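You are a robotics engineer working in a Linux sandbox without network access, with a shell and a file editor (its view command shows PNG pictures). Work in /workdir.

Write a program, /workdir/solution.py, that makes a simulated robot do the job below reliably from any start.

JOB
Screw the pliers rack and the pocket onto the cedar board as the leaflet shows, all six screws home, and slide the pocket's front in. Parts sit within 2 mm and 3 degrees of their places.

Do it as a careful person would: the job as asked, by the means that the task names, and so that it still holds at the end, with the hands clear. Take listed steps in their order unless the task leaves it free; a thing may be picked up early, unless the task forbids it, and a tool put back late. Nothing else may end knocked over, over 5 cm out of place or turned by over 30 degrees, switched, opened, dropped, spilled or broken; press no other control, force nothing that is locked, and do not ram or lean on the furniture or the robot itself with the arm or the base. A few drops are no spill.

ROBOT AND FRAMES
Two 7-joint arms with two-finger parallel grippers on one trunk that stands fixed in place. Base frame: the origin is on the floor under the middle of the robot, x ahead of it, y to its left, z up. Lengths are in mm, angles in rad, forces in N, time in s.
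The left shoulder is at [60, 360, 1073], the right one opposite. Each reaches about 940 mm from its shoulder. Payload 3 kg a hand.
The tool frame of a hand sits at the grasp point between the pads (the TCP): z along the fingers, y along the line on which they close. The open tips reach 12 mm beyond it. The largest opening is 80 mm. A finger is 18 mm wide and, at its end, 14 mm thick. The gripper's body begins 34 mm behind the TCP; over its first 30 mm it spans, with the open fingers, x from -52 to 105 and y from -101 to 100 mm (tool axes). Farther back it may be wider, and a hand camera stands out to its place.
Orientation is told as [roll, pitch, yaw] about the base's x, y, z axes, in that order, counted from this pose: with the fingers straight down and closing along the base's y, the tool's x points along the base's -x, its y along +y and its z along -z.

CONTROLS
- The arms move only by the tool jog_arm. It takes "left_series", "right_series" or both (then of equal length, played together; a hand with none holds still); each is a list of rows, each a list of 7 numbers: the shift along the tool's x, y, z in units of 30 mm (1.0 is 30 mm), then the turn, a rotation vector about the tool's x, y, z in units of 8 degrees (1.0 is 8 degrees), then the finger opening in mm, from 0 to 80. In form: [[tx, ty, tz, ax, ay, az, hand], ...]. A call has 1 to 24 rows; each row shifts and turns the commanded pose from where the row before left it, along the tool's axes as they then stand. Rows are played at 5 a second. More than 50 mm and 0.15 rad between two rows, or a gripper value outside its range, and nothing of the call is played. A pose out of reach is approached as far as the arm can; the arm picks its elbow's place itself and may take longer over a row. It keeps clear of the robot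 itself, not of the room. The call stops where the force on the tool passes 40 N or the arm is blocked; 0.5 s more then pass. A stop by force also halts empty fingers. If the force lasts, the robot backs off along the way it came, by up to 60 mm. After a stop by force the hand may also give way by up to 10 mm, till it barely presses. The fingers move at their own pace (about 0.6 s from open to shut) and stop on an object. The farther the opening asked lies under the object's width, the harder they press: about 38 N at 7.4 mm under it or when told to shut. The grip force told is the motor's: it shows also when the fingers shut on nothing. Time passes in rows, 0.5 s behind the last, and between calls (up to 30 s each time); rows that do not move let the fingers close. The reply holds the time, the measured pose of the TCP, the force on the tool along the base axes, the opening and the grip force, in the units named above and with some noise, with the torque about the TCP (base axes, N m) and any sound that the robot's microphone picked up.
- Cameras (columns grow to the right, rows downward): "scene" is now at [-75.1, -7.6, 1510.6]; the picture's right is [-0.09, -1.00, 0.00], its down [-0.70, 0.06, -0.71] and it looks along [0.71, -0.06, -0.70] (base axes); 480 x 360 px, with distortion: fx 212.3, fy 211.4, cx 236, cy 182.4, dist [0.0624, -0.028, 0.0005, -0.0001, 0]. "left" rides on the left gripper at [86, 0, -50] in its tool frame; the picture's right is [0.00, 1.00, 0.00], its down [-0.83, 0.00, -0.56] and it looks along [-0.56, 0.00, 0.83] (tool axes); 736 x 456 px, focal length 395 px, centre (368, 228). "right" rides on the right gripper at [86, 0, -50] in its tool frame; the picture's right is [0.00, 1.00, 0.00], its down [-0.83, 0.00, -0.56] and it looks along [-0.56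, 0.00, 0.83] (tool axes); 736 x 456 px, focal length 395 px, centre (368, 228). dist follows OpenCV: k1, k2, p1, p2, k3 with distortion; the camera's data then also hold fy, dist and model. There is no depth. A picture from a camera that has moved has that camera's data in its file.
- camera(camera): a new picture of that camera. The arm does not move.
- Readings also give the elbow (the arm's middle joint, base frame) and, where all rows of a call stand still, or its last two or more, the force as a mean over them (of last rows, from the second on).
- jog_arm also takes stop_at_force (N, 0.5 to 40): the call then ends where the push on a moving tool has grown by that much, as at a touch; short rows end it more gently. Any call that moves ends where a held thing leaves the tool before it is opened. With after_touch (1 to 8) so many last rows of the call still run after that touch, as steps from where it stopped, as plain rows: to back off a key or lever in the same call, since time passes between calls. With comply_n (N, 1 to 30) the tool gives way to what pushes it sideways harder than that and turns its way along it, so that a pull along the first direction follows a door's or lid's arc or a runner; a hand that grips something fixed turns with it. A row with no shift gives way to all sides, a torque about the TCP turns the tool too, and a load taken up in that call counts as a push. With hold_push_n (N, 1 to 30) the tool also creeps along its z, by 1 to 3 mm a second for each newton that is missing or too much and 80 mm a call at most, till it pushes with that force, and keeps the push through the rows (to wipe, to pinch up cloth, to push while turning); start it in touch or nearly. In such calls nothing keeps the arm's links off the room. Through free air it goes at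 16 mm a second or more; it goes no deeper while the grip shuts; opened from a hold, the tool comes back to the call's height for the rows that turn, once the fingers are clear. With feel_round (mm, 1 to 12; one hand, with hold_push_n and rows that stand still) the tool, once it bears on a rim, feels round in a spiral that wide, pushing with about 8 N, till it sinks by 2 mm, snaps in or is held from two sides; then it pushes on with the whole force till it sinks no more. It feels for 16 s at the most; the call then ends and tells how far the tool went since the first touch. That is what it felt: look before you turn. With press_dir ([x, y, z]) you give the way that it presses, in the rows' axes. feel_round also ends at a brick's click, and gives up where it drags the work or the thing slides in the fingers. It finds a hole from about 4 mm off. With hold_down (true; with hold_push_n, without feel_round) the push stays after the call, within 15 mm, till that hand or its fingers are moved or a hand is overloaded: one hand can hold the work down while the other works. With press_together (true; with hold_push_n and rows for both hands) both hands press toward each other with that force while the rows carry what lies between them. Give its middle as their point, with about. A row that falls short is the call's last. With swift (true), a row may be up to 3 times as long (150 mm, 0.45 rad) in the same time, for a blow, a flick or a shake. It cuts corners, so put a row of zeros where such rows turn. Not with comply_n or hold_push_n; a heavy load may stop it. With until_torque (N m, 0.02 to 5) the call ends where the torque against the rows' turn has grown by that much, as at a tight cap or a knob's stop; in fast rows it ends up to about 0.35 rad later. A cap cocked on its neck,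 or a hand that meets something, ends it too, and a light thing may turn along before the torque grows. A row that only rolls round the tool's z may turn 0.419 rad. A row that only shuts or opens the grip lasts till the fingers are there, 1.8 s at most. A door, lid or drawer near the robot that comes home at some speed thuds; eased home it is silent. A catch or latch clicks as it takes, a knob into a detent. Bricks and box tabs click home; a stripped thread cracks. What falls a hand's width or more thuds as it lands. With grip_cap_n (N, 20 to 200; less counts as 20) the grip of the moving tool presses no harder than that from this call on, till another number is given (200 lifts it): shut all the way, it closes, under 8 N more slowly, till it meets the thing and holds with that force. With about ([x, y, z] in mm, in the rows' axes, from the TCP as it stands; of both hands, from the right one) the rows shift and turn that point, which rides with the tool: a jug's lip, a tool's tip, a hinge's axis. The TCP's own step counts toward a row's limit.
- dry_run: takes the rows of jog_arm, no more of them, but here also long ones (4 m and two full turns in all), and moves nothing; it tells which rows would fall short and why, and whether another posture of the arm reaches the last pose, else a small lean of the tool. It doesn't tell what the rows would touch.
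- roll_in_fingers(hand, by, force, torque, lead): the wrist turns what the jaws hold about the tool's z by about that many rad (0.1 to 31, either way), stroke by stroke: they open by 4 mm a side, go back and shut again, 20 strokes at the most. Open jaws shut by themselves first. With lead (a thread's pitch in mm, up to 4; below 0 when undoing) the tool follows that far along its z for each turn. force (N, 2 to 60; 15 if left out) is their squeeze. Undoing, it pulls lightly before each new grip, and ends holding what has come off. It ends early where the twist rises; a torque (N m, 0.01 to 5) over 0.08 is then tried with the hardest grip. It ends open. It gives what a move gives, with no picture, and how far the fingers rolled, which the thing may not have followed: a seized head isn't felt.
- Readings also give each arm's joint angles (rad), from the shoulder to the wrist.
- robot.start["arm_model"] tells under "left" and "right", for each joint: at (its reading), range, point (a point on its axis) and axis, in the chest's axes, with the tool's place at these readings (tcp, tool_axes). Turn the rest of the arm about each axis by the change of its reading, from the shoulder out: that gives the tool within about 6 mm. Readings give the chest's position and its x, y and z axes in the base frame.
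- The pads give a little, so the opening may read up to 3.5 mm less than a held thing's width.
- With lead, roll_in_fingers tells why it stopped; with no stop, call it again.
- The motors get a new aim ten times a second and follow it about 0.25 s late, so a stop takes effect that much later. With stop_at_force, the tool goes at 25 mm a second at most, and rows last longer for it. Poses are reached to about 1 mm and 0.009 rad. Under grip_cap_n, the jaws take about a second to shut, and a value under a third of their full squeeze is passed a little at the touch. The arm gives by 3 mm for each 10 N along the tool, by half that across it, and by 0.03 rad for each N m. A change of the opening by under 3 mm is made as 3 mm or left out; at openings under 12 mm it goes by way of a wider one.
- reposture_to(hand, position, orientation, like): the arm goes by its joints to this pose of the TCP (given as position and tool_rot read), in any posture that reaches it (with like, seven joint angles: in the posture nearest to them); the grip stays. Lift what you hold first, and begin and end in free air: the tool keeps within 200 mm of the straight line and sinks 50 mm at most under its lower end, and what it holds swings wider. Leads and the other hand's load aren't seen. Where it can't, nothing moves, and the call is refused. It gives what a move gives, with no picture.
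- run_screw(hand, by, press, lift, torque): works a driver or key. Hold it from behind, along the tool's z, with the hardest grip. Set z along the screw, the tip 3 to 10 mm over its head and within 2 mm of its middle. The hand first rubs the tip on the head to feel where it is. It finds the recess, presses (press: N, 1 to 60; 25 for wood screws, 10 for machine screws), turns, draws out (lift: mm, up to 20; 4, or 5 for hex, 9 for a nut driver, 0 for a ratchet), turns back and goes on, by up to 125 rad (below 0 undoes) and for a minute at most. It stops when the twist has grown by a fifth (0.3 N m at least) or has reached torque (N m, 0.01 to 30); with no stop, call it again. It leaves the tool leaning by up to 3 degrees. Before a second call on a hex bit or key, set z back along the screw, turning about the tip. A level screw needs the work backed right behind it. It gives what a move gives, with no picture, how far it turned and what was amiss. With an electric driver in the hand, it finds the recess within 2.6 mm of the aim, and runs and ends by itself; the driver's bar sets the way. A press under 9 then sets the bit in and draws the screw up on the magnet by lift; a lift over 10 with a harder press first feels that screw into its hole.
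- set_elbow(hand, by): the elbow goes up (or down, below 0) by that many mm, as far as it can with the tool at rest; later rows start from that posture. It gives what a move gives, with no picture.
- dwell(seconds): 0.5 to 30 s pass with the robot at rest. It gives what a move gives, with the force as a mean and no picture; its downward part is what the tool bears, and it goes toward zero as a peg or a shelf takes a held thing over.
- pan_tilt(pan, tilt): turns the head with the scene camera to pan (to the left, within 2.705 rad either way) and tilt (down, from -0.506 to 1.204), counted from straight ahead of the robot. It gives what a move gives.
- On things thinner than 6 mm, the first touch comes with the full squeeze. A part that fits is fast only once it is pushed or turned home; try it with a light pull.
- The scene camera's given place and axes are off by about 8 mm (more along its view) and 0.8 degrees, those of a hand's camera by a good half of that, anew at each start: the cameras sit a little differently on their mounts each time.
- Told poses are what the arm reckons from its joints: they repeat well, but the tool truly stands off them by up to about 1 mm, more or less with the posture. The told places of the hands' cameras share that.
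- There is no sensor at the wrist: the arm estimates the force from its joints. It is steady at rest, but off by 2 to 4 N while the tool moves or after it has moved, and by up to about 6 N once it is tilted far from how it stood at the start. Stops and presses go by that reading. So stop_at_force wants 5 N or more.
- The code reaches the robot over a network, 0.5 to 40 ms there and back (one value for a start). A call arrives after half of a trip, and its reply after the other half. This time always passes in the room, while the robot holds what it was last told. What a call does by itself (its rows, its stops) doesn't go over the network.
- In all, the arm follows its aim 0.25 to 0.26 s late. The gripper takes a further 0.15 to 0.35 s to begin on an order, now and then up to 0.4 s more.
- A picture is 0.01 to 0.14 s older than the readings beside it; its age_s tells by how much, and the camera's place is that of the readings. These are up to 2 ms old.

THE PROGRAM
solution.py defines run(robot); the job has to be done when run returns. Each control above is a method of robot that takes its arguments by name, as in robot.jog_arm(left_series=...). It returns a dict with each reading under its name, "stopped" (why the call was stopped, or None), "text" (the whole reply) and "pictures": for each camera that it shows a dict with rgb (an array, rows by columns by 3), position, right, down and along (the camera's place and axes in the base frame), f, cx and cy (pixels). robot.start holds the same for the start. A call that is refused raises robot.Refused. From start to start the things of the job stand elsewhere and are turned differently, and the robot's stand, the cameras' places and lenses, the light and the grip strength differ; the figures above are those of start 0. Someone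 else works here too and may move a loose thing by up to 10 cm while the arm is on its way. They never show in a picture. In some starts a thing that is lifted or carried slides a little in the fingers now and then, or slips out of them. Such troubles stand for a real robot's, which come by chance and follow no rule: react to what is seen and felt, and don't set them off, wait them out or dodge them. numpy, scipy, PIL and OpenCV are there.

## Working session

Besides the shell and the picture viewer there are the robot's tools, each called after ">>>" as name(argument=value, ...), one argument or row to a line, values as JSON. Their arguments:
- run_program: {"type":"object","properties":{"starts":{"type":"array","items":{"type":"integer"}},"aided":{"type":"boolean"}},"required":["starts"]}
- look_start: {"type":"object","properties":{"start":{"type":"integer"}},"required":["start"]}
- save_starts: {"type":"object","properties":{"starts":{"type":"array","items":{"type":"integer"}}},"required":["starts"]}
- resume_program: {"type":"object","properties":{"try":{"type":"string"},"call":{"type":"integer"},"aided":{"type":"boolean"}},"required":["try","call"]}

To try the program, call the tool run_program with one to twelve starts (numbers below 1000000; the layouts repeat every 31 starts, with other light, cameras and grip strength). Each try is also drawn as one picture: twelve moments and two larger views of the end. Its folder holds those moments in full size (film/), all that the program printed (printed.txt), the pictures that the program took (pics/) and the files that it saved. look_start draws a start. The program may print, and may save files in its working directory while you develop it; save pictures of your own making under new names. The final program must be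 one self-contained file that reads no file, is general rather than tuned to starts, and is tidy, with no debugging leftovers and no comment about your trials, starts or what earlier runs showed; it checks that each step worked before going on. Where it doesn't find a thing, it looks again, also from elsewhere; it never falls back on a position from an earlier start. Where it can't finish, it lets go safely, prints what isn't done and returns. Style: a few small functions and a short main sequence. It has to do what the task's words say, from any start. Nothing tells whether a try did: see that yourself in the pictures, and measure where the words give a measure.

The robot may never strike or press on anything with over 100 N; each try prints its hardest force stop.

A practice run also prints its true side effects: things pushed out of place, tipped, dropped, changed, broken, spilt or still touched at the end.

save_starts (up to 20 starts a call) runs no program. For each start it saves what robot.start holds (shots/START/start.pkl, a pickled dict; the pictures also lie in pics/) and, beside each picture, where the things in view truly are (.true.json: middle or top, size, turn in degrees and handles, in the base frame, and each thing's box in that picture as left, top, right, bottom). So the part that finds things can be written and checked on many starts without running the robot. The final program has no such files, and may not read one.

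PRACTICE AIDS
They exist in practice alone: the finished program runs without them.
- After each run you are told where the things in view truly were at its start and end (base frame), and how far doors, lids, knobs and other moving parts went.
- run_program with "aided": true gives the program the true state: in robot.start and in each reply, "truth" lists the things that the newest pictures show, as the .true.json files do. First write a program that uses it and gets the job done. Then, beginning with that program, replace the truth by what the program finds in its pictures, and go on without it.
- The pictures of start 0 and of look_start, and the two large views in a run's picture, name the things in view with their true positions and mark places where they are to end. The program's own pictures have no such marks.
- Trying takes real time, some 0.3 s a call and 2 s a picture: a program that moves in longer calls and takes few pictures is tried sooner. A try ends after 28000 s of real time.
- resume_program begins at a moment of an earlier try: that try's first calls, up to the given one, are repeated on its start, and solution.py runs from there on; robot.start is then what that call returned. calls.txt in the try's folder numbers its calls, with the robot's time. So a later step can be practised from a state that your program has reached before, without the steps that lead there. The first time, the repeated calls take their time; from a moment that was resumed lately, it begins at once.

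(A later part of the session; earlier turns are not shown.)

View /workdir/runs/048_start172/film.png

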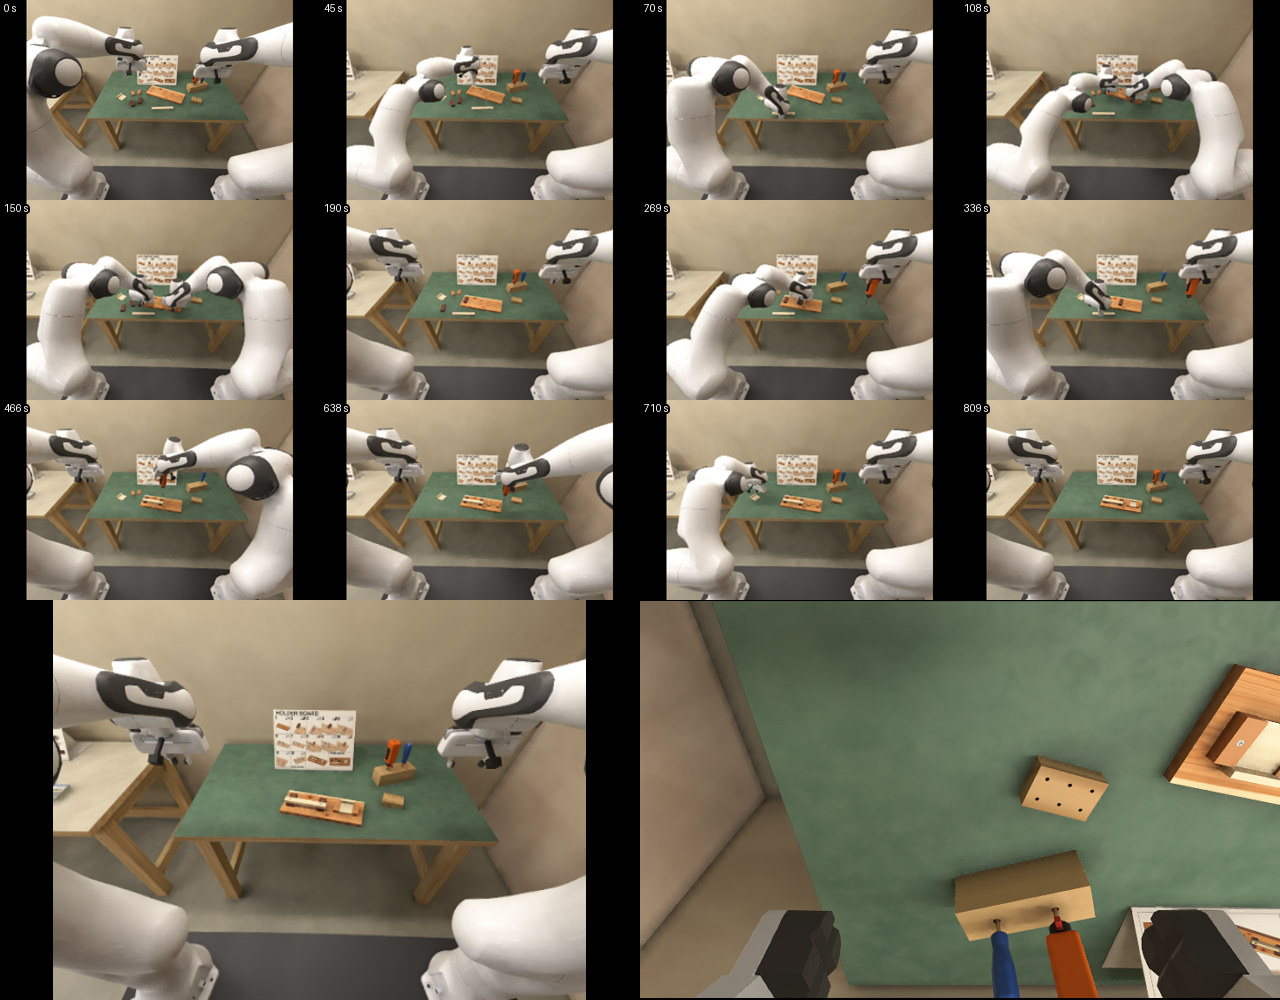

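```bash
cd /workdir; ls; ls dev runs | head -100; wc -l dev/p*.py; cat dev/p1.py
```

```text
__pycache__
dev
dev_bak1
dev_bak2
dev_bak3
dev_bak4
dev_bak5
dev_bak6
pics
runs
shots
solution.py
start0
survey.py
dev:
aims.py
ba.py
bars.py
build.sh
cal_run.py
dbg.py
drv.py
drv2.py
ed.py
fake.py
fixed21.pkl
go.sh
hue.py
kin.py
last.py
layouts.py
lib0.py
lk.py
m1.py
m2.py
m3.py
mont.py
p1.py
p1_old.py
p2.py
p3.py
p4.py
p5.py
picks.py
picks2.py
pp.py
scr.sh
slips.py
sum.py
t.sh
t3.py
t_bar.py
t_bar2.py
t_cal.py
t_cal2.py
t_d3.py
t_drv.py
t_drv2.py
t_find.py
t_head.py
t_head2.py
t_piv.py
t_piv2.py
t_plan.py
t_seat.py
t_tip.py
t_told.py
t_told2.py
tr.sh
trace.txt
tv.py
vis0.py
x1.py

runs:
002_start1
004_start0
005_start0
006_start21
007_start21
008_start21
009_start21
010_start21
011_start21
012_start4
013_start17
013_start22
013_start25
013_start6
014_start25
015_start25
016_start26
017_start26
018_start26
019_start26
020_start26
021_start26
022_start26
023_start26
024_start26
025_start0
025_start13
025_start22
025_start5
026_start5
027_start0
028_start0
028_start22
028_start5
029_start22
030_start22
031_start22
032_start0
033_start5
  479 dev/p1.py
  269 dev/p1_old.py
  134 dev/p2.py
  185 dev/p3.py
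  350 dev/p4.py
  424 dev/p5.py
   15 dev/picks.py
   24 dev/picks2.py
    9 dev/pp.py
 1889 total
"""Builds the holder board of the leaflet: pliers rack, pocket and the pocket's front.

Poses are 4x4 matrices in the base frame (mm, rad). A part's frame lies in the middle of its
underside with x along its length; the board's x runs from the rack to the pocket.
"""
import itertools

import cv2
import numpy as np
from numpy.linalg import inv, norm
from scipy.optimize import least_squares
from scipy.spatial import ConvexHull
from scipy.spatial.transform import Rotation

TABLE = 740.0
CARRY = TABLE + 88
DRIVER_GRIP = 196.0
GRIPPER_EDGE = (-54.0, 0.0, -33.0)
QUARTER = np.pi / 2
UP = np.array([0.0, 0.0, 1.0])
DOWN = np.diag([-1.0, 1.0, -1.0, 1.0])


class Setback(Exception):
    """A step has not worked."""


def require(condition, complaint):
    if not condition:
        raise Setback(complaint)


# ---------------------------------------------------------------- poses

def frame(x=0.0, y=0.0, z=0.0, yaw=0.0, pitch=0.0, roll=0.0):
    pose = np.eye(4)
    pose[:3, :3] = Rotation.from_euler('xyz', [roll, pitch, yaw]).as_matrix()
    pose[:3, 3] = x, y, z
    return pose


def hand_at(point, yaw=0.0, tilt=0.0):
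    """Tool pose with the fingers down, turned by yaw and leaning forward by tilt."""
    return frame(*point, yaw, -tilt) @ DOWN


def apply(pose, points):
    return np.asarray(points, float) @ pose[:3, :3].T + pose[:3, 3]


def raised(pose, height):
    return frame(z=height) @ pose


def yaw_of(pose):
    return np.arctan2(-pose[0, 1], pose[1, 1])


def wrap(angle):
    return (angle + np.pi) % (2 * np.pi) - np.pi


def apart(a, b):
    """Distance and angle between two poses."""
    return norm(a[:3, 3] - b[:3, 3]), Rotation.from_matrix(a[:3, :3].T @ b[:3, :3]).magnitude()


# ---------------------------------------------------------------- shapes of the things

def box(length, width, top, x=0.0, y=0.0, bottom=0.0):
    return np.array([[x - length / 2, y - width / 2, bottom], [x + length / 2, y + width / 2, top]])


def corners(solid):
    return np.array(list(itertools.product(*solid.T)))


def outline(solid):
    return [(a, b) for a, b in itertools.combinations(corners(solid), 2) if (a != b).sum() == 1]


def circle(x, z, radius):
    points = [(x + radius * np.cos(a), radius * np.sin(a), z) for a in np.linspace(0, 2 * np.pi, 17)]
    return list(zip(points, points[1:]))


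class Shape:
    """A thing's edges as points with directions, the boxes it fills, and the tint of its upper face."""

    def __init__(self, name, solids, lines, tint=None, spacing=3.0, face=None):
        self.name, self.solids, self.tint = name, solids, tint
        self.bounds = np.array([np.min(solids, axis=(0, 1)), np.max(solids, axis=(0, 1))])
        self.size, self.pivot = self.bounds[1] - self.bounds[0], self.bounds.mean(0)
        self.face = self.bounds[1, 2] if face is None else face
        points, directions = [], []
        for a, b in np.array(lines, float):
            count = max(1, int(norm(b - a) / spacing))
            points += [a + (b - a) * (i + 0.5) / count for i in range(count)]
            directions += [(b - a) / norm(b - a)] * count
        self.points, self.directions = np.array(points), np.array(directions)


def plain_shape(name, solid, tint, holes=()):
    return Shape(name, [solid], outline(solid) + [line for x in holes for line in circle(x, solid[1, 2], 4.2)], tint)


def board_shape():
    recesses = [box(33, 73, 19, x, bottom=16) for x in (-145, -5)]
    recesses += [box(27, 57, 19, x, bottom=16) for x in (66, 146)]
    solids = [box(360, 140, 16)]
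    for low, high in recesses:
        x, width = (low[0] + high[0]) / 2, high[0] - low[0]
        solids += [box(width + 8, 4, 19, x, y) for y in (low[1] - 2, high[1] + 2)]
        solids += [box(4, 2 * high[1], 19, side) for side in (low[0] - 2, high[0] + 2)]
    solids += [box(360, 30, 19, y=y) for y in (-55, 55)] + [box(16, 140, 19, x) for x in (-172, 172)]
    lines = [line for solid in [box(360, 140, 19)] + recesses for line in outline(solid)]
    return Shape('board', solids, lines, REDWOOD, spacing=4.0)


def block_shape():
    """The groove runs along the side toward -y."""
    body, groove = box(56, 26, 20), box(56, 6.3, 15.8, y=-9.85, bottom=9.2)
    solids = [box(56, 26, 9.2), box(56, 26, 20, bottom=15.8), box(56, 19.7, 20, y=3.15)]
    notch = [(a, b) for a, b in outline(groove) if a[1] > -12 or a[2] == b[2]]
    return Shape('grooved block', solids, outline(body) + notch + circle(0, 20, 4.2), REDWOOD, 2.0)


def front_shape():
    plate, lip = box(56, 65, 5, x=-5), box(10, 65, 20, x=28)
    return Shape('pocket front', [plate, lip], outline(plate) + outline(lip), PALE, face=5)


def driver_shape():
    """The electric driver from its tip up: the outline that the holding hand sees, the red bar toward -x."""
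    lines = [((-16.5, y, 120), (-16.5, y, 214)) for y in (-20.65, 20.65)] + [((-19.05, -14, 112.85), (-19.05, 14, 112.85))]
    lines += [((-29.75, y, 106), (-20, y, 106)) for y in (-4, 4)] + [((-29.75, -2.5, 96.55), (-29.75, 2.5, 96.55))] * 7
    driver = Shape('driver', [box(37, 37, 220, bottom=114), box(14, 8, 106, x=-22, bottom=98)], lines, spacing=2.0)
    driver.pivot = np.array([0, 0, 210])
    return driver


# Tints against the table's colour, as logarithms: red over green, green over blue, and red alone.
REDWOOD, WALNUT, PALE, TAN = (0.53, 0.27, 0.75), (0.57, 0.04, 0.15), (0.23, -0.04, 0.85), (0.39, 0.15, 0.65)
STEEL, GREEN = (0.26, -0.09, 0.3), (0, 0, -0.1)

BOARD, BLOCK, FRONT, DRIVER = board_shape(), block_shape(), front_shape(), driver_shape()
SPACER = plain_shape('spacer', box(72, 32, 20), WALNUT, holes=[20])
BAR = plain_shape('pliers bar', box(186, 24, 14), PALE, holes=[-70, 70])
STAND = plain_shape('screw stand', box(90, 60, 28), TAN)
HOLDER = plain_shape('tool block', box(190, 70, 70), TAN, holes=[-42, 42])
SIDEWAYS = {shape: plain_shape(shape.name, box(*shape.size[[0, 2, 1]]), shape.tint) for shape in (SPACER, BLOCK)}
COUNTERSINK = {shape: Shape('countersink', shape.solids, circle(x, 20, 4.2)) for shape, x in [(SPACER, 20), (BLOCK, 0)]}
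GROOVE = Shape('groove', BLOCK.solids, [((-24, -13, z), (24, -13, z)) for z in (9.2, 15.8)])
PILOTS = np.array([[-145, 20, 16], [-5, 20, 16], [66, 0, 16], [146, 0, 16]], float)
NOWHERE = frame(-5000)


class Thing:
    """A thing of the job. It rides on its carrier (the board, a hand) if it has one."""

    def __init__(self, shape, pose=NOWHERE):
        self.kind, self.shape, self.last_seen, self.known = shape, shape, None, shape not in SIDEWAYS
        self.started, self.screwed = [], []
        self.put(pose)

    def put(self, pose, carrier=None):
        self.carrier, self.local = carrier, pose if carrier is None else inv(carrier.pose) @ pose

    def lose(self):
        """Forgets where it is and which way round it lies."""
        self.last_seen, self.known = self.middle, self.kind not in SIDEWAYS
        self.put(NOWHERE)

    @property
    def forms(self):
        """The shapes that it may show: a spacer or block that has been lost may have tumbled onto its side."""
        return [self.kind] if self.known or self.last_seen is None else [self.kind, SIDEWAYS[self.kind]]

    @property
    def pose(self):
        return self.local if self.carrier is None else self.carrier.pose @ self.local

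    @property
    def middle(self):
        return apply(self.pose, self.shape.bounds.mean(0))

    @property
    def points(self):
        return apply(self.pose, self.shape.points)

    @property
    def top(self):
        return self.points[:, 2].max()

    def distance(self, points):
        """How far these points lie outside its footprint (below 0 inside)."""
        low, high = self.shape.bounds[:, :2]
        local = apply(inv(self.pose), points)[..., :2]
        beyond = np.maximum(low - local, local - high)
        return norm(beyond.clip(0), axis=-1) + beyond.max(-1).clip(None, 0)

    def gap(self, other):
        return min(self.distance(other.points).min(), other.distance(self.points).min())


# ---------------------------------------------------------------- pictures

def nominal_mount():
    mount, lean = np.eye(4), np.arctan2(0.5613, 0.8277)
    mount[:3] = [[0, -np.cos(lean), -np.sin(lean), 86], [1, 0, 0, 0], [0, -np.sin(lean), np.cos(lean), -50]]
    return mount


def told_turn(picture):
    """The tool's orientation that goes with the camera axes told in a picture."""
    axes = np.column_stack([picture[key] for key in ('right', 'down', 'along')])
    return Rotation.from_matrix(axes @ nominal_mount()[:3, :3].T).as_matrix()


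def table_colour(picture):
    """The colour of the green table top in a picture that shows much of it."""
    rgb = cv2.blur(np.asarray(picture['rgb'], np.float32), (5, 5)) + 6
    redness = np.log(rgb[..., 0] / rgb[..., 1])
    return np.median(rgb[redness < np.percentile(redness, 10) + 0.06], axis=0)


class View:
    """A picture of a hand's camera. The fingers and the known things hide parts of it."""

    def __init__(self, picture, arm, things):
        self.arm, self.tool, self.things, self.focal = arm, arm.pose, things, picture['f']
        self.centre = np.array([picture['cx'], picture['cy']]) - 0.5
        self.image = cv2.GaussianBlur(np.asarray(picture['rgb'], np.float32), (0, 0), 0.7)
        self.fingers = [box(24, 34, 14, y=side * (arm.opening / 2 + 15), bottom=-40) for side in (-1, 1)]

    @property
    def camera(self):
        return self.tool @ self.arm.mount

    def project(self, points):
        local = apply(inv(self.camera), points)
        return self.centre + self.focal * local[..., :2] / np.maximum(local[..., 2:], 1.0)

    def on_plane(self, pixels, height):
        """The points at that height which these pixels show."""
        flat = (np.asarray(pixels, float) - self.centre) / self.focal
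        rays = np.concatenate([flat, np.ones_like(flat[..., :1])], -1) @ self.camera[:3, :3].T
        return self.camera[:3, 3] + rays * (height - self.camera[2, 3]) / np.minimum(rays[..., 2:], -0.05)

    def sample(self, pixels):
        pixels = pixels.astype(np.float32)
        return cv2.remap(self.image, pixels[..., 0], pixels[..., 1], cv2.INTER_LINEAR, borderMode=cv2.BORDER_REPLICATE)

    def likeness(self, points, tint):
        """How well the colours at a grid of points agree with a tint (0 to 1)."""
        rgb = self.sample(self.project(points))
        logs = np.log((rgb + 6) / self.arm.table_colour)
        misfit = np.dstack([-np.diff(logs), logs[..., 0]]) - tint
        overexposed = (rgb[..., [0, 1, 0]] > 240) & (misfit < 0)
        return np.exp(-((misfit / np.where(overexposed, 3, 1) / [0.14, 0.18, 0.6]) ** 2).sum(-1))

    def pieces(self, thing):
        """The thing and what is mounted on it: their poses in its frame and their shapes."""
        return [(np.eye(4), thing.shape)] + [(part.local, part.shape) for part in self.things if part.carrier is thing]

    def shows(self, points, thing=None, place=None):
        """Which points lie in the picture with nothing in front of them, with that thing taken to be at place."""
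        pixels = self.project(points)
        seen = np.all((pixels > 4) & (pixels < np.array(self.image.shape[1::-1]) - 5), axis=-1)
        others = [(other.pose, other.shape.solids) for other in self.things
                  if thing is None or thing not in (other, other.carrier)]
        own = [(place @ local, shape.solids) for local, shape in self.pieces(thing)] if thing else []
        for pose, solids in [(self.tool, self.fingers), *others, *own]:
            eye = apply(inv(pose), self.camera[:3, 3])
            rays = apply(inv(pose), points) - eye + 1e-9
            for low, high in solids:
                a, b = (low + 0.2 - eye) / rays, (high - 0.2 - eye) / rays
                seen &= np.minimum(a, b).max(-1).clip(0) > np.minimum(np.maximum(a, b).min(-1), 1)
        return seen


def grid(pose, half, step):
    """Points of the plane z = 0 of pose, in rows along its x."""
    x, y = np.meshgrid(*[step * np.arange(-(h // step), h // step + 1) for h in np.broadcast_to(half, 2)], indexing='ij')
    return apply(pose, np.dstack([x, y, 0 * x]))


def edge_profiles(view, thing, pose, free, reach, mark=None):
    """For each visible edge point: the contrast along its normal, and how a change of pose shifts it."""
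    shape, pieces = thing.shape, [(np.eye(4), mark)] if mark else view.pieces(thing)
    points = np.vstack([apply(local, piece.points) for local, piece in pieces])
    directions = np.vstack([piece.directions @ local[:3, :3].T for local, piece in pieces])
    seen = view.shows(apply(pose, points), thing, pose)
    require(seen.sum() >= 10, f'the {shape.name} is not in view')
    points = points[seen]
    pixels = view.project(apply(pose, points))
    along = view.project(apply(pose, points + 0.5 * directions[seen])) - pixels
    normals = along[:, ::-1] * [-1, 1] / (norm(along, axis=1, keepdims=True) + 1e-9)
    units = {name: 1.0 if name in 'xyz' else 2 / shape.size.max() for name in free}
    pivot = frame(*shape.pivot)

    def changed(change):
        return pose @ pivot @ frame(**{n: c * units[n] for n, c in zip(free, change)}) @ inv(pivot)

    shifts = np.stack([((view.project(apply(changed(0.1 * e), points)) - pixels) * normals).sum(1) / 0.1
                       for e in np.eye(len(free))], axis=1)
    span = int(2 * min(np.abs(shifts).sum(1).max() * reach, 150)) + 10
    line = pixels[:, None] + normals[:, None] * (np.arange(-span, span + 1) / 2)[:, None]
    colour = sum(view.sample(line + side * normals[:, None, ::-1] * [-1, 1]) for side in (-1, 0, 1)) / 3
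    slope = norm(colour[:, 2:] - colour[:, :-2], axis=2)
    return slope / (norm(colour[:, span], axis=1, keepdims=True) + 60), shifts, changed


def search_pose(view, thing, pose, free, reach):
    """The pose, within reach (mm), at which the most edges of the thing meet contrast."""
    contrast, shifts, changed = edge_profiles(view, thing, pose, free, reach)
    count = int(np.clip(reach * np.abs(shifts).max() / 1.5, 3, 12))
    width = max(1.0, reach * np.abs(shifts).max() / count)
    merit = cv2.dilate(contrast / (contrast + 0.04), np.ones((1, 2 * int(width / 1.5) + 1)))
    merit = cv2.GaussianBlur(merit, (0, 1), width)
    changes = np.array(list(itertools.product(np.linspace(-reach, reach, 2 * count + 1), repeat=len(free))), np.float32)
    some = np.arange(0, len(shifts), 1 + len(shifts) // 220)
    columns = (2 * changes @ shifts[some].T.astype(np.float32) + merit.shape[1] / 2).astype(np.int32)
    return changed(changes[merit[some, columns.clip(0, merit.shape[1] - 1)].sum(1).argmax()])


def refine_pose(view, thing, pose, free, window):
    """One least-squares step onto the nearest edges; also gives the share of edge points that met one."""
    contrast, shifts, changed = edge_profiles(view, thing, pose, free, 0)
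    offsets = (np.arange(contrast.shape[1]) - contrast.shape[1] // 2) / 2
    left, mid, right = contrast[:, :-2], contrast[:, 1:-1], contrast[:, 2:]
    peaks = (mid >= left) & (mid > right) & (np.abs(offsets[1:-1]) <= window)
    best = (mid * peaks / (1 + (offsets[1:-1] / window) ** 2)).argmax(1)
    left, mid, right, peaks = (a[np.arange(len(best)), best] for a in (left, mid, right, peaks))
    gaps = offsets[1:-1][best] + peaks * (right - left) / 4 / (2 * mid - left - right + 1e-9)
    trust, change = peaks * mid / (mid + 0.04), np.zeros(len(free))
    for _ in range(6):
        weights = trust / (1 + ((gaps - shifts @ change) / (window / 3)) ** 2)
        change = np.linalg.solve((shifts.T * weights) @ shifts + 0.3 * np.eye(len(free)), shifts.T @ (weights * gaps))
    return changed(change), np.mean(peaks & (mid > 0.018) & (np.abs(gaps - shifts @ change) < 1.0))


FLAT = ('x', 'y', 'yaw')
ANYHOW = ('x', 'y', 'z', 'yaw', 'pitch', 'roll')


def fit(view, thing, reach=4.0, free=FLAT, fine=None, start=None):
    """Lays the thing's edges onto the picture, from where it is and from the best place within reach.

    Gives the pose and the match (0 to 1)."""
    poses, fits = [thing.pose if start is None else start], []
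    try:
        while reach > 1.0:
            poses[1:] = [search_pose(view, thing, poses[-1], free, reach)]
            reach /= 3.5
        for pose in poses[::-1]:
            for window in (3.0, 2.0, 1.5):
                pose, match = refine_pose(view, thing, pose, fine or free, window)
            fits.append((pose, match))
    except Setback:
        fits.append((poses[-1], 0.0))
    return max(fits, key=lambda found: found[1])


def face_of(shape, pose):
    """A grid of points on the upper face of a thing at that pose."""
    return grid(pose @ frame(z=shape.face), 0.4 * shape.size[:2], shape.size[1] / 8)


def share_shown(view, thing, pose):
    return view.shows(face_of(thing.shape, pose), thing, pose).mean()


def tint_match(view, thing, pose):
    """How well the visible upper face of the thing, at that pose, has its tint."""
    points = face_of(thing.shape, pose)
    seen = view.shows(points, thing, pose)
    return view.likeness(points, thing.shape.tint)[seen].mean() if seen.any() else 0.0


def confirm(view, thing, reach=6.0):
    """Corrects the thing's pose by the view; False if the view does not show it there."""
    fits = []
    for shape in thing.forms:
        thing.shape = shape
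        if shape is BOARD:
            pose, match = fit(view, thing, reach, fine=('z', *FLAT), start=raised(thing.pose, TABLE - thing.pose[2, 3]))
        else:
            pose, match = fit(view, thing, reach)
        fits.append((match, tint_match(view, thing, pose), pose, shape))
    match, tint, pose, thing.shape = max(fits, key=lambda found: found[0])
    log('confirm', thing.shape.name, desc(pose)[:4], np.round([*apart(pose, thing.pose), match, tint], 2), '' if thing.shape is thing.kind else 'SIDEWAYS')
    if match < (0.55 if thing.shape is BOARD else 0.45) or match + tint < 0.9:
        return False
    thing.put(pose, thing.carrier)
    return True


def expect(view, thing, reach=6.0):
    """As confirm, but a thing that is not there counts as lost."""
    if not confirm(view, thing, reach):
        thing.lose()
        raise Setback(f'the {thing.shape.name} is not where it was seen')


def mark_contrast(view, thing, pose, mark):
    """How clearly the part's countersink or groove shows where that pose would have it."""
    try:
        contrast = edge_profiles(view, thing, pose, FLAT, 0, mark)[0]
    except Setback:
        return 0.0
    middle = contrast.shape[1] // 2
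    return contrast[:, middle - 3:middle + 4].max(1).mean()


def patches(view, shape, table):
    """Poses on the table at which a patch has the shape's tint and size, the best first."""
    step = max(2.5, shape.size[1] / 12)
    points = grid(frame(760, view.tool[1, 3], TABLE + shape.face), (260, 480), step)
    likeness = view.likeness(points, shape.tint) * view.shows(points) * (table.margin(points) > -20)
    spread = grid(np.eye(4), norm(shape.size[:2]) / 2 + 5 * step, step)
    yaws, scores = np.linspace(-np.pi, 0, 36, endpoint=False), []
    for yaw in yaws:
        distance = Thing(shape, frame(yaw=yaw)).distance(spread) / step
        inside, around = (0.5 - distance).clip(0, 1), (distance > 1) & (distance < 4)
        scores.append(cv2.filter2D(likeness, -1, inside / inside.sum() - around / around.sum(),
                                   borderType=cv2.BORDER_CONSTANT))
    score, turn = np.max(scores, axis=0), np.argmax(scores, axis=0)
    peaks = np.argwhere((score > 0.25) & (score == cv2.dilate(score, np.ones((11, 11)))))
    return [(score[i, j], frame(*points[i, j, :2], TABLE, yaws[turn[i, j]]))
            for i, j in sorted(peaks, key=lambda peak: -score[tuple(peak)])[:4]]


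def sightings(view, shape, table):
    """The things of that shape which the view shows on the table, each with its merit."""
    found, thing = [], Thing(shape)
    for score, pose in patches(view, shape, table):
        turns = range(4) if shape is FRONT else (0, 2)
        pose, match = max((fit(view, thing, 10, start=pose @ frame(yaw=QUARTER * k)) for k in turns), key=lambda f: f[1])
        if match > 0.45 and score + match > (1.25 if shape is BOARD else 1.05) and tint_match(view, thing, pose) > 0.3:
            found.append((score + match, Thing(shape, pose)))
    return found


class Table:
    """The part of the table top that has been seen."""

    def __init__(self):
        self.seen, self.edges = np.empty((0, 2)), None

    def extend(self, view):
        points = grid(frame(750, 0, TABLE), (350, 800), 8)
        green = (view.likeness(points, GREEN) > 0.35) & view.shows(points)
        green = cv2.morphologyEx(green.astype(np.uint8), cv2.MORPH_OPEN, np.ones((4, 4)))
        _, labels, stats, _ = cv2.connectedComponentsWithStats(green)
        require(len(stats) > 1, 'the table is not in view')
        hull = ConvexHull(np.vstack([self.seen, points[labels == 1 + stats[1:, cv2.CC_STAT_AREA].argmax(), :2]]))
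        self.seen, self.edges = hull.points[hull.vertices], hull.equations

    def margin(self, points):
        """How far these points lie inside its edges."""
        return -(np.asarray(points)[..., :2] @ self.edges[:, :2].T + self.edges[:, 2]).max(-1)


def pilot_pixel(view, board, pose, hole):
    """Where the picture shows that pilot hole, a dark dot, of a board near that pose; None if it does not."""
    points = grid(pose @ frame(*hole), 7, 0.2)
    if not view.shows(points[::70, ::70] + 4 * UP, board, pose).all():
        return None
    red = view.sample(view.project(points))[..., 0]
    smooth = cv2.GaussianBlur(np.log(red + 10), (0, 0), 5)
    xx, yy, xy = (cv2.Sobel(smooth, -1, *order)[14:-14, 14:-14] for order in ((2, 0), (0, 2), (1, 1)))
    hollow = (xx + yy) / 2 - np.hypot((xx - yy) / 2, xy)
    if hollow.max() < 0.006:
        return None
    i, j = np.unravel_index(hollow.argmax(), hollow.shape)
    patch, places = red[i:i + 29, j:j + 29], points[i:i + 29, j:j + 29]
    weights = (0.85 * np.median(patch) - patch).clip(1e-6) * (norm(places - places[14, 14], axis=-1) < 2.8)
    return view.project(np.average(places.reshape(-1, 3), axis=0, weights=weights.ravel()))
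```

```bash
cd /workdir; cat dev/p2.py dev/p3.py
```

```text
# ---------------------------------------------------------------- arms

class Arm:
    """An arm with its gripper and hand camera."""

    def __init__(self, robot, side):
        self.robot, self.side, self.sign = robot, side, 1 if side == 'left' else -1
        self.shoulder = np.array([60.0, 360.0 * self.sign, 1073.0])
        self.rest = hand_at((560, 450 * self.sign, 1080))
        self.grip, self.mount, self.calibrated = 80.0, nominal_mount(), False
        self.note(robot.start)
        self.easy_joints = list(self.joints)
        self.table_colour = table_colour(robot.start['pictures'][side])

    def note(self, reply):
        roll, pitch, yaw = reply[f'{self.side}_tool_rot']
        self.pose = frame(*reply[f'{self.side}_position'], yaw, pitch, roll) @ DOWN
        self.opening, self.squeeze, self.joints = (reply[f'{self.side}_{key}'] for key in ('opening', 'finger_force', 'joint angles'))
        return reply

    @property
    def height(self):
        return self.pose[2, 3]

    def holds(self, thing):
        return self.squeeze > 10 and abs(self.opening - thing.width + 0.5) < 3.5

    def bearing(self, point):
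        return np.arctan2(*(point[:2] - self.shoulder[:2])[::-1])

    def twist(self, pose):
        """The hand's yaw against the arm's direction, as the wrist has to wind it."""
        middle = -0.79 * self.sign
        return middle + wrap(yaw_of(pose) - self.bearing(pose[:3, 3]) - middle)

    def slack(self, pose):
        """How far (mm) the pose lies within the arm's reach."""
        wrist = apply(pose, [0, 0, -207]) - self.shoulder
        wound = abs(self.twist(pose) + 0.79 * self.sign)
        return min(715 - np.hypot(norm(wrist[:2]) - 88, wrist[2]), 200 * (2.7 - wound))

    def way(self, start, goal, count):
        """Poses from start to goal, the wrist turning the way round that it can."""
        ends = [[*pose[:3, 3], self.twist(pose) + self.bearing(pose[:3, 3]),
                 *Rotation.from_matrix((pose @ DOWN)[:3, :3]).as_euler('xyz')[1::-1]] for pose in (start, goal)]
        return [frame(*numbers) @ DOWN for numbers in np.linspace(*ends, count + 1)[1:]]

    def steps(self, start, goal, pace):
        angle = sum(apart(a, b)[1] for a, b in itertools.pairwise([start, *self.way(start, goal, 4)]))
        return 1 + int(max(apart(start, goal)[0] / pace, angle / min(0.13, pace / 100)))

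    def rows(self, poses):
        changes = [inv(a) @ b for a, b in itertools.pairwise([self.pose, *poses])]
        return [[*(change[:3, 3] / 30).tolist(), *(Rotation.from_matrix(change[:3, :3]).as_rotvec(True) / 8).tolist(),
                 float(self.grip)] for change in changes]

    def jog(self, rows, **options):
        """Plays rows; gives why they were stopped, if they were."""
        for first in range(0, len(rows), 24):
            reply = self.note(self.robot.jog_arm(**{f'{self.side}_series': rows[first:first + 24]}, **options))
            if reply['stopped']:
                return reply['stopped']
        return None

    def probe(self, *goals, pace=40.0, **options):
        """Goes through these poses, pace mm a row, and comes to rest; gives why it was stopped, if it was."""
        poses = [self.pose]
        for goal in goals:
            poses += self.way(poses[-1], goal, self.steps(poses[-1], goal, pace))
        return self.jog(self.rows(poses[1:] + poses[-1:]), **options)

    def move(self, *goals, **options):
        stopped = self.probe(*goals, **options)
        require(not stopped, f'the {self.side} hand was stopped ({stopped})')

    def travel(self, goal, height, pace=40.0):
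        """Goes to a pose at no less than that height on the way."""
        over = [raised(pose, max(0, height - pose[2, 3])) for pose in (self.pose, goal)]
        self.move(*over, goal, pace=pace)
        if apart(self.pose, goal)[0] > 3:
            self.move(goal)
        require(apart(self.pose, goal)[0] < 6, f'the {self.side} hand does not get to its place')

    def settle(self, goal, points, within):
        """Comes to a pose until these points (tool frame) lie that near their places, seen from above."""
        aim = goal
        for _ in range(8):
            self.move(raised(aim, 4), aim, pace=12 if aim is goal else 4)
            misses = apply(goal, points) - apply(self.pose, points)
            log('   settle', misses.mean(0).round(2), np.ptp(misses[:, :2], axis=0).max().round(2))
            if norm(misses[:, :2], axis=1).max() < within:
                return
            askew = np.ptp(misses[:, :2], axis=0).max() > 1.5 * within
            aim = self.way(goal, self.pose, 3)[0] if askew else frame(*0.7 * misses.mean(0)) @ self.pose
            within += 0.03
        require(np.abs(misses).max() < 2.5, f'the {self.side} hand does not settle at its place')

    @property
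    def wound_up(self):
        return abs(self.joints[0]) > 1.6 or abs(self.joints[2]) > 0.9

    def retire(self):
        """Takes the hand aside and, if the elbow has wandered, gives the arm an easy posture again."""
        if apart(self.pose, self.rest)[0] > 10:
            self.travel(self.rest, self.height if self.height > TABLE + 260 else TABLE + 130)
        if self.wound_up:
            self.note(self.robot.reposture_to(hand=self.side, position=self.rest[:3, 3].tolist(),
                                              orientation=[0, 0, 0], like=self.easy_joints))

        self.grip = opening
        self.jog(self.rows([self.pose] * (3 + int(abs(opening - self.opening) / 25))))

    def press(self, force, rows=3, shift=(0, 0, 0), **options):
        """Pushes straight down with that force, the hand shifting that much at the start."""
        poses = [frame(*np.multiply(shift, min(1, row / 2))) @ self.pose for row in range(1, rows + 1)]
        return self.jog(self.rows(poses), hold_push_n=force, press_dir=(-self.pose[2, :3]).tolist(), **options)

    def look(self, things):
        picture = self.robot.camera(camera=self.side)['pictures'][self.side]
        self.pose = self.pose.copy()
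        self.pose[:3, :3] = told_turn(picture)
        return View(picture, self, things)

    def sight(self, target, distance, yaw, tilt=0.0):
        """A pose in reach from which the camera looks at target."""
        for more, lean in itertools.product((0, 50, 100, 200), np.arange(tilt, tilt + 0.5, 0.05)):
            pose = hand_at((0, 0, 0), yaw, lean)
            pose[:3, 3] = target - apply(pose @ self.mount, [0, 0, distance + more])
            if self.slack(pose) > 8 and pose[2, 3] > TABLE + 75:
                return pose
        raise Setback(f'the {self.side} camera cannot be brought to look there')


# ---------------------------------------------------------------- finding the things

PARTS = [BAR, FRONT, SPACER, SPACER, BLOCK, BLOCK]
OUTLOOKS = [(500, 220, 1100, 0), (540, 340, 1060, 0.25), (560, 140, 1080, 0), (560, 380, 1060, 0), (420, 260, 1140, 0.15)]


class Bench:
    """The robot's two arms and what is known of the table and the things on it."""

    def __init__(self, robot):
        self.robot, self.table, self.outlooks = robot, Table(), itertools.cycle(OUTLOOKS)
        self.arms = self.left, self.right = Arm(robot, 'left'), Arm(robot, 'right')
        self.things = [Thing(shape) for shape in (BOARD, HOLDER, STAND, *PARTS)]
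        self.board, self.holder, self.stand = self.things[:3]
        self.aim_errors = [np.zeros(3)]

    def all(self, kind):
        return [thing for thing in self.things if thing.kind is kind]

    def loose(self):
        return [thing for thing in self.things if thing.kind in PARTS and thing.carrier is None]

    def held(self, arm):
        return next((thing for thing in self.things if thing.carrier is arm), None)

    def use(self, arm):
        """Gets the other arm out of this one's way."""
        (self.left if arm is self.right else self.right).retire()
        if arm.wound_up:
            arm.retire()
        return arm

    def lost(self):
        return [thing for thing in self.things if thing.local is NOWHERE]

    def part_at(self, *places):
        """The part that is mounted at one of these places of the board, if there is one."""
        return next((part for part in self.things for place in places
                     if part.carrier is self.board and apart(part.local, place)[0] < 14), None)


def move_both(bench, ways, pace=40.0, **options):
    """Takes both hands through their poses in step."""
    poses = [[arm.pose] for arm in bench.arms]
    for goals in zip(*ways):
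        count = max(arm.steps(way[-1], goal, pace) for arm, way, goal in zip(bench.arms, poses, goals))
        for arm, way, goal in zip(bench.arms, poses, goals):
            way += arm.way(way[-1], goal, count)
    series = {f'{arm.side}_series': arm.rows(way[1:] + way[-1:]) for arm, way in zip(bench.arms, poses)}
    for first in range(0, len(poses[0]), 24):
        reply = bench.robot.jog_arm(**{name: rows[first:first + 24] for name, rows in series.items()}, **options)
        for arm in bench.arms:
            arm.note(reply)
        require(not reply['stopped'], f'the hands were stopped: {reply["stopped"]}')


def find_lost(bench, views):
    """Gives the lost things the places where these views show them."""
    for kind in dict.fromkeys(thing.kind for thing in bench.lost()):
        lost = [thing for thing in bench.lost() if thing.kind is kind]
        found = [seen for view in views for shape in lost[0].forms for seen in sightings(view, shape, bench.table)]
        for _, seen in sorted(found, key=lambda sighting: -sighting[0]):
            in_reach = kind not in PARTS or norm(seen.middle - bench.left.shoulder) < 1040
            if lost and in_reach and all(seen.gap(other) > -6 for other in bench.things if other.carrier is None):
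                lost[-1].shape = seen.shape
                lost.pop().put(seen.pose)
                log('found', kind.name, desc(seen.pose)[:4], round(_, 2), '' if seen.shape is kind else 'SIDEWAYS')


def look_at(bench, point, distance, yaw):
    """A view of that point by the left camera."""
    arm = bench.use(bench.left)
    arm.travel(arm.sight(point, distance, yaw), CARRY + 40)
    return arm.look(bench.things)


def search_near(bench, part):
    """Looks for a dropped part by its edges alone, since it may lie on wood of its own colour."""
    x, y, _ = part.last_seen
    target = np.array([x, y, TABLE + 20])
    views = [look_at(bench, target, 250, bench.left.bearing(target) + turn) for turn in (-0.5, 0.5)]
    levels = {TABLE} | {round(thing.top) for thing in bench.things if thing.distance(target) < 70 and thing.top < TABLE + 55}
    yaws = np.arange(0, 2 * np.pi if part.kind is FRONT else np.pi, 0.32)
    places, found = grid(frame(x, y), 48, 16).reshape(-1, 3), []
    for guess in map(Thing, part.forms):
        fits = [fit(views[0], guess, 11, start=frame(*place + level * UP, yaw))
                for place, level, yaw in itertools.product(places, levels, yaws)]
        for pose, _ in sorted(fits, key=lambda found: -found[1] * share_shown(views[0], guess, found[0]))[:25]:
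            for view in views * 2:
                pose = fit(view, guess, 2, fine=ANYHOW, start=pose)[0]
            merit = sum(fit(view, guess, 0, start=pose)[1] * share_shown(view, guess, pose) for view in views)
            log('near', desc(pose), round(_, 2), round(merit, 2))
            if merit > 1.15 and all(twin.distance(pose[:3, 3]) > 0 for twin in bench.all(part.kind)):
                found.append((merit, guess.shape, pose))
    if found:
        _, part.shape, pose = max(found, key=lambda sighting: sighting[0])
        part.put(pose)


def survey(bench):
    """Checks the places of the known things and finds the others, from one outlook after another."""
    unchecked = [thing for thing in bench.things if thing.carrier is None and thing not in bench.lost()]
    for x, y, z, tilt in itertools.islice(bench.outlooks, len(OUTLOOKS)):
        move_both(bench, [[hand_at((x, y * arm.sign, z), 0, tilt)] for arm in bench.arms])
        views = [arm.look(bench.things) for arm in bench.arms]
        for view in views:
            bench.table.extend(view)
        for thing in list(unchecked):
            facing = [view for view in views if share_shown(view, thing, thing.pose) > 0.65]
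            if facing:
                unchecked.remove(thing)
                if not any(confirm(view, thing, 10) for view in sorted(facing, key=lambda v: apart(v.tool, thing.pose))):
                    thing.lose()
        find_lost(bench, views)
        if not bench.lost():
            return
    for part in bench.lost():
        if part.kind in PARTS and part.last_seen is not None:
            search_near(bench, part)
    require(not bench.lost(), 'not found: ' + ', '.join(thing.shape.name for thing in bench.lost()))


def pilots_seen(view, board):
    """The board's pilot holes that the view shows, with their pixels, allowing for a camera that sits far off its place."""
    starts = [frame(*shift * view.camera[:3, 2]) @ board.pose for shift in range(-24, 25, 8)]
    pose, match = max((fit(view, board, 14, fine=ANYHOW, start=start) for start in starts), key=lambda found: found[1])
    dots = [(view, hole, pilot_pixel(view, board, pose, hole)) for hole in PILOTS if match > 0.5]
    return [dot for dot in dots if dot[2] is not None]


def calibrate(bench, arm):
    """Works out how the hand's camera sits on its mount, from several looks at the pilot holes."""
    board, arm.mount = bench.board, nominal_mount()
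    start = raised(board.pose, TABLE - board.pose[2, 3])
    target = apply(start, [-55 if bench.use(arm) is bench.left else 50, 10, 16])
    ahead, dots = (arm.bearing(target) + yaw_of(start) + QUARTER) / 2, []
    for turn, distance, tilt in [(0, 340, -0.3), (0.8, 270, 0), (0, 270, 0.25), (-0.8, 270, 0), (0, 210, -0.2)]:
        arm.travel(arm.sight(target, distance, ahead + turn, tilt), 0)
        dots += pilots_seen(arm.look(bench.things), board)
    require(len(dots) >= 10, 'the pilot holes of the board are not seen')

    def misses(numbers):
        arm.mount = nominal_mount() @ frame(*numbers[:3], *numbers[3:6] / 200)
        board.put(start @ frame(*numbers[6:9], numbers[9] / 200))
        seen = [(view.on_plane(pixel, board.pose[2, 3] + hole[2]) - apply(board.pose, hole))[:2]
                for view, hole, pixel in dots]
        return np.concatenate([np.arcsinh(4 * np.ravel(seen)) / 4, 0.02 * numbers[:6], 0.2 * numbers[8:9]])

    result = least_squares(misses, np.zeros(10))
    log('calib', arm.side, len(dots), result.x.round(2).tolist(), np.percentile(np.abs(result.fun[:-7]), [50, 90, 100]).round(2))
    require(np.percentile(np.abs(misses(result.x)), 80) < 0.4, f'the looks of the {arm.side} camera do not agree')
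    board.put(raised(board.pose, TABLE - board.pose[2, 3]))
    arm.calibrated = True


def sights_of(arm, part):
    """Poses from which the camera sees a spacer's top or both sides of a block; none if they are out of reach."""
    along = wrap(2 * (yaw_of(part.pose) - arm.bearing(part.middle))) / 2 + arm.bearing(part.middle)
    try:
        return [arm.sight(part.middle, 190, along + turn, tilt)
                for turn, tilt in ([(-0.7, 0.15), (0.7, 0.15)] if part.kind is BLOCK else [(0, -0.2)])]
    except Setback:
        return []


def inspect(bench, part):
    """Looks at a spacer or block to tell which way round it lies; False if its countersink is not on top."""
    arm, views = bench.use(bench.left), []
    for sight in sights_of(arm, part):
        arm.travel(sight, TABLE + 90)
        views.append(arm.look(bench.things))
        expect(views[-1], part, 12)
    poses = [part.pose, part.pose @ frame(yaw=np.pi)]
    rims, lips = ([max(mark_contrast(view, part, pose, mark) for view in views) for pose in poses]
                  for mark in (COUNTERSINK[part.kind], GROOVE))
    log('marks', part.shape.name, np.round(rims, 3), np.round(lips, 3))
    if len(part.forms) > 1 and (part.shape is not part.kind or max(rims) < 0.05):
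        return False
    marks = lips if part.kind is BLOCK else rims
    require(max(marks) > 1.5 * min(marks), f'it is not clear which way round a {part.shape.name} lies')
    part.put(poses[np.argmax(marks)])
    part.known = True
    return True
```

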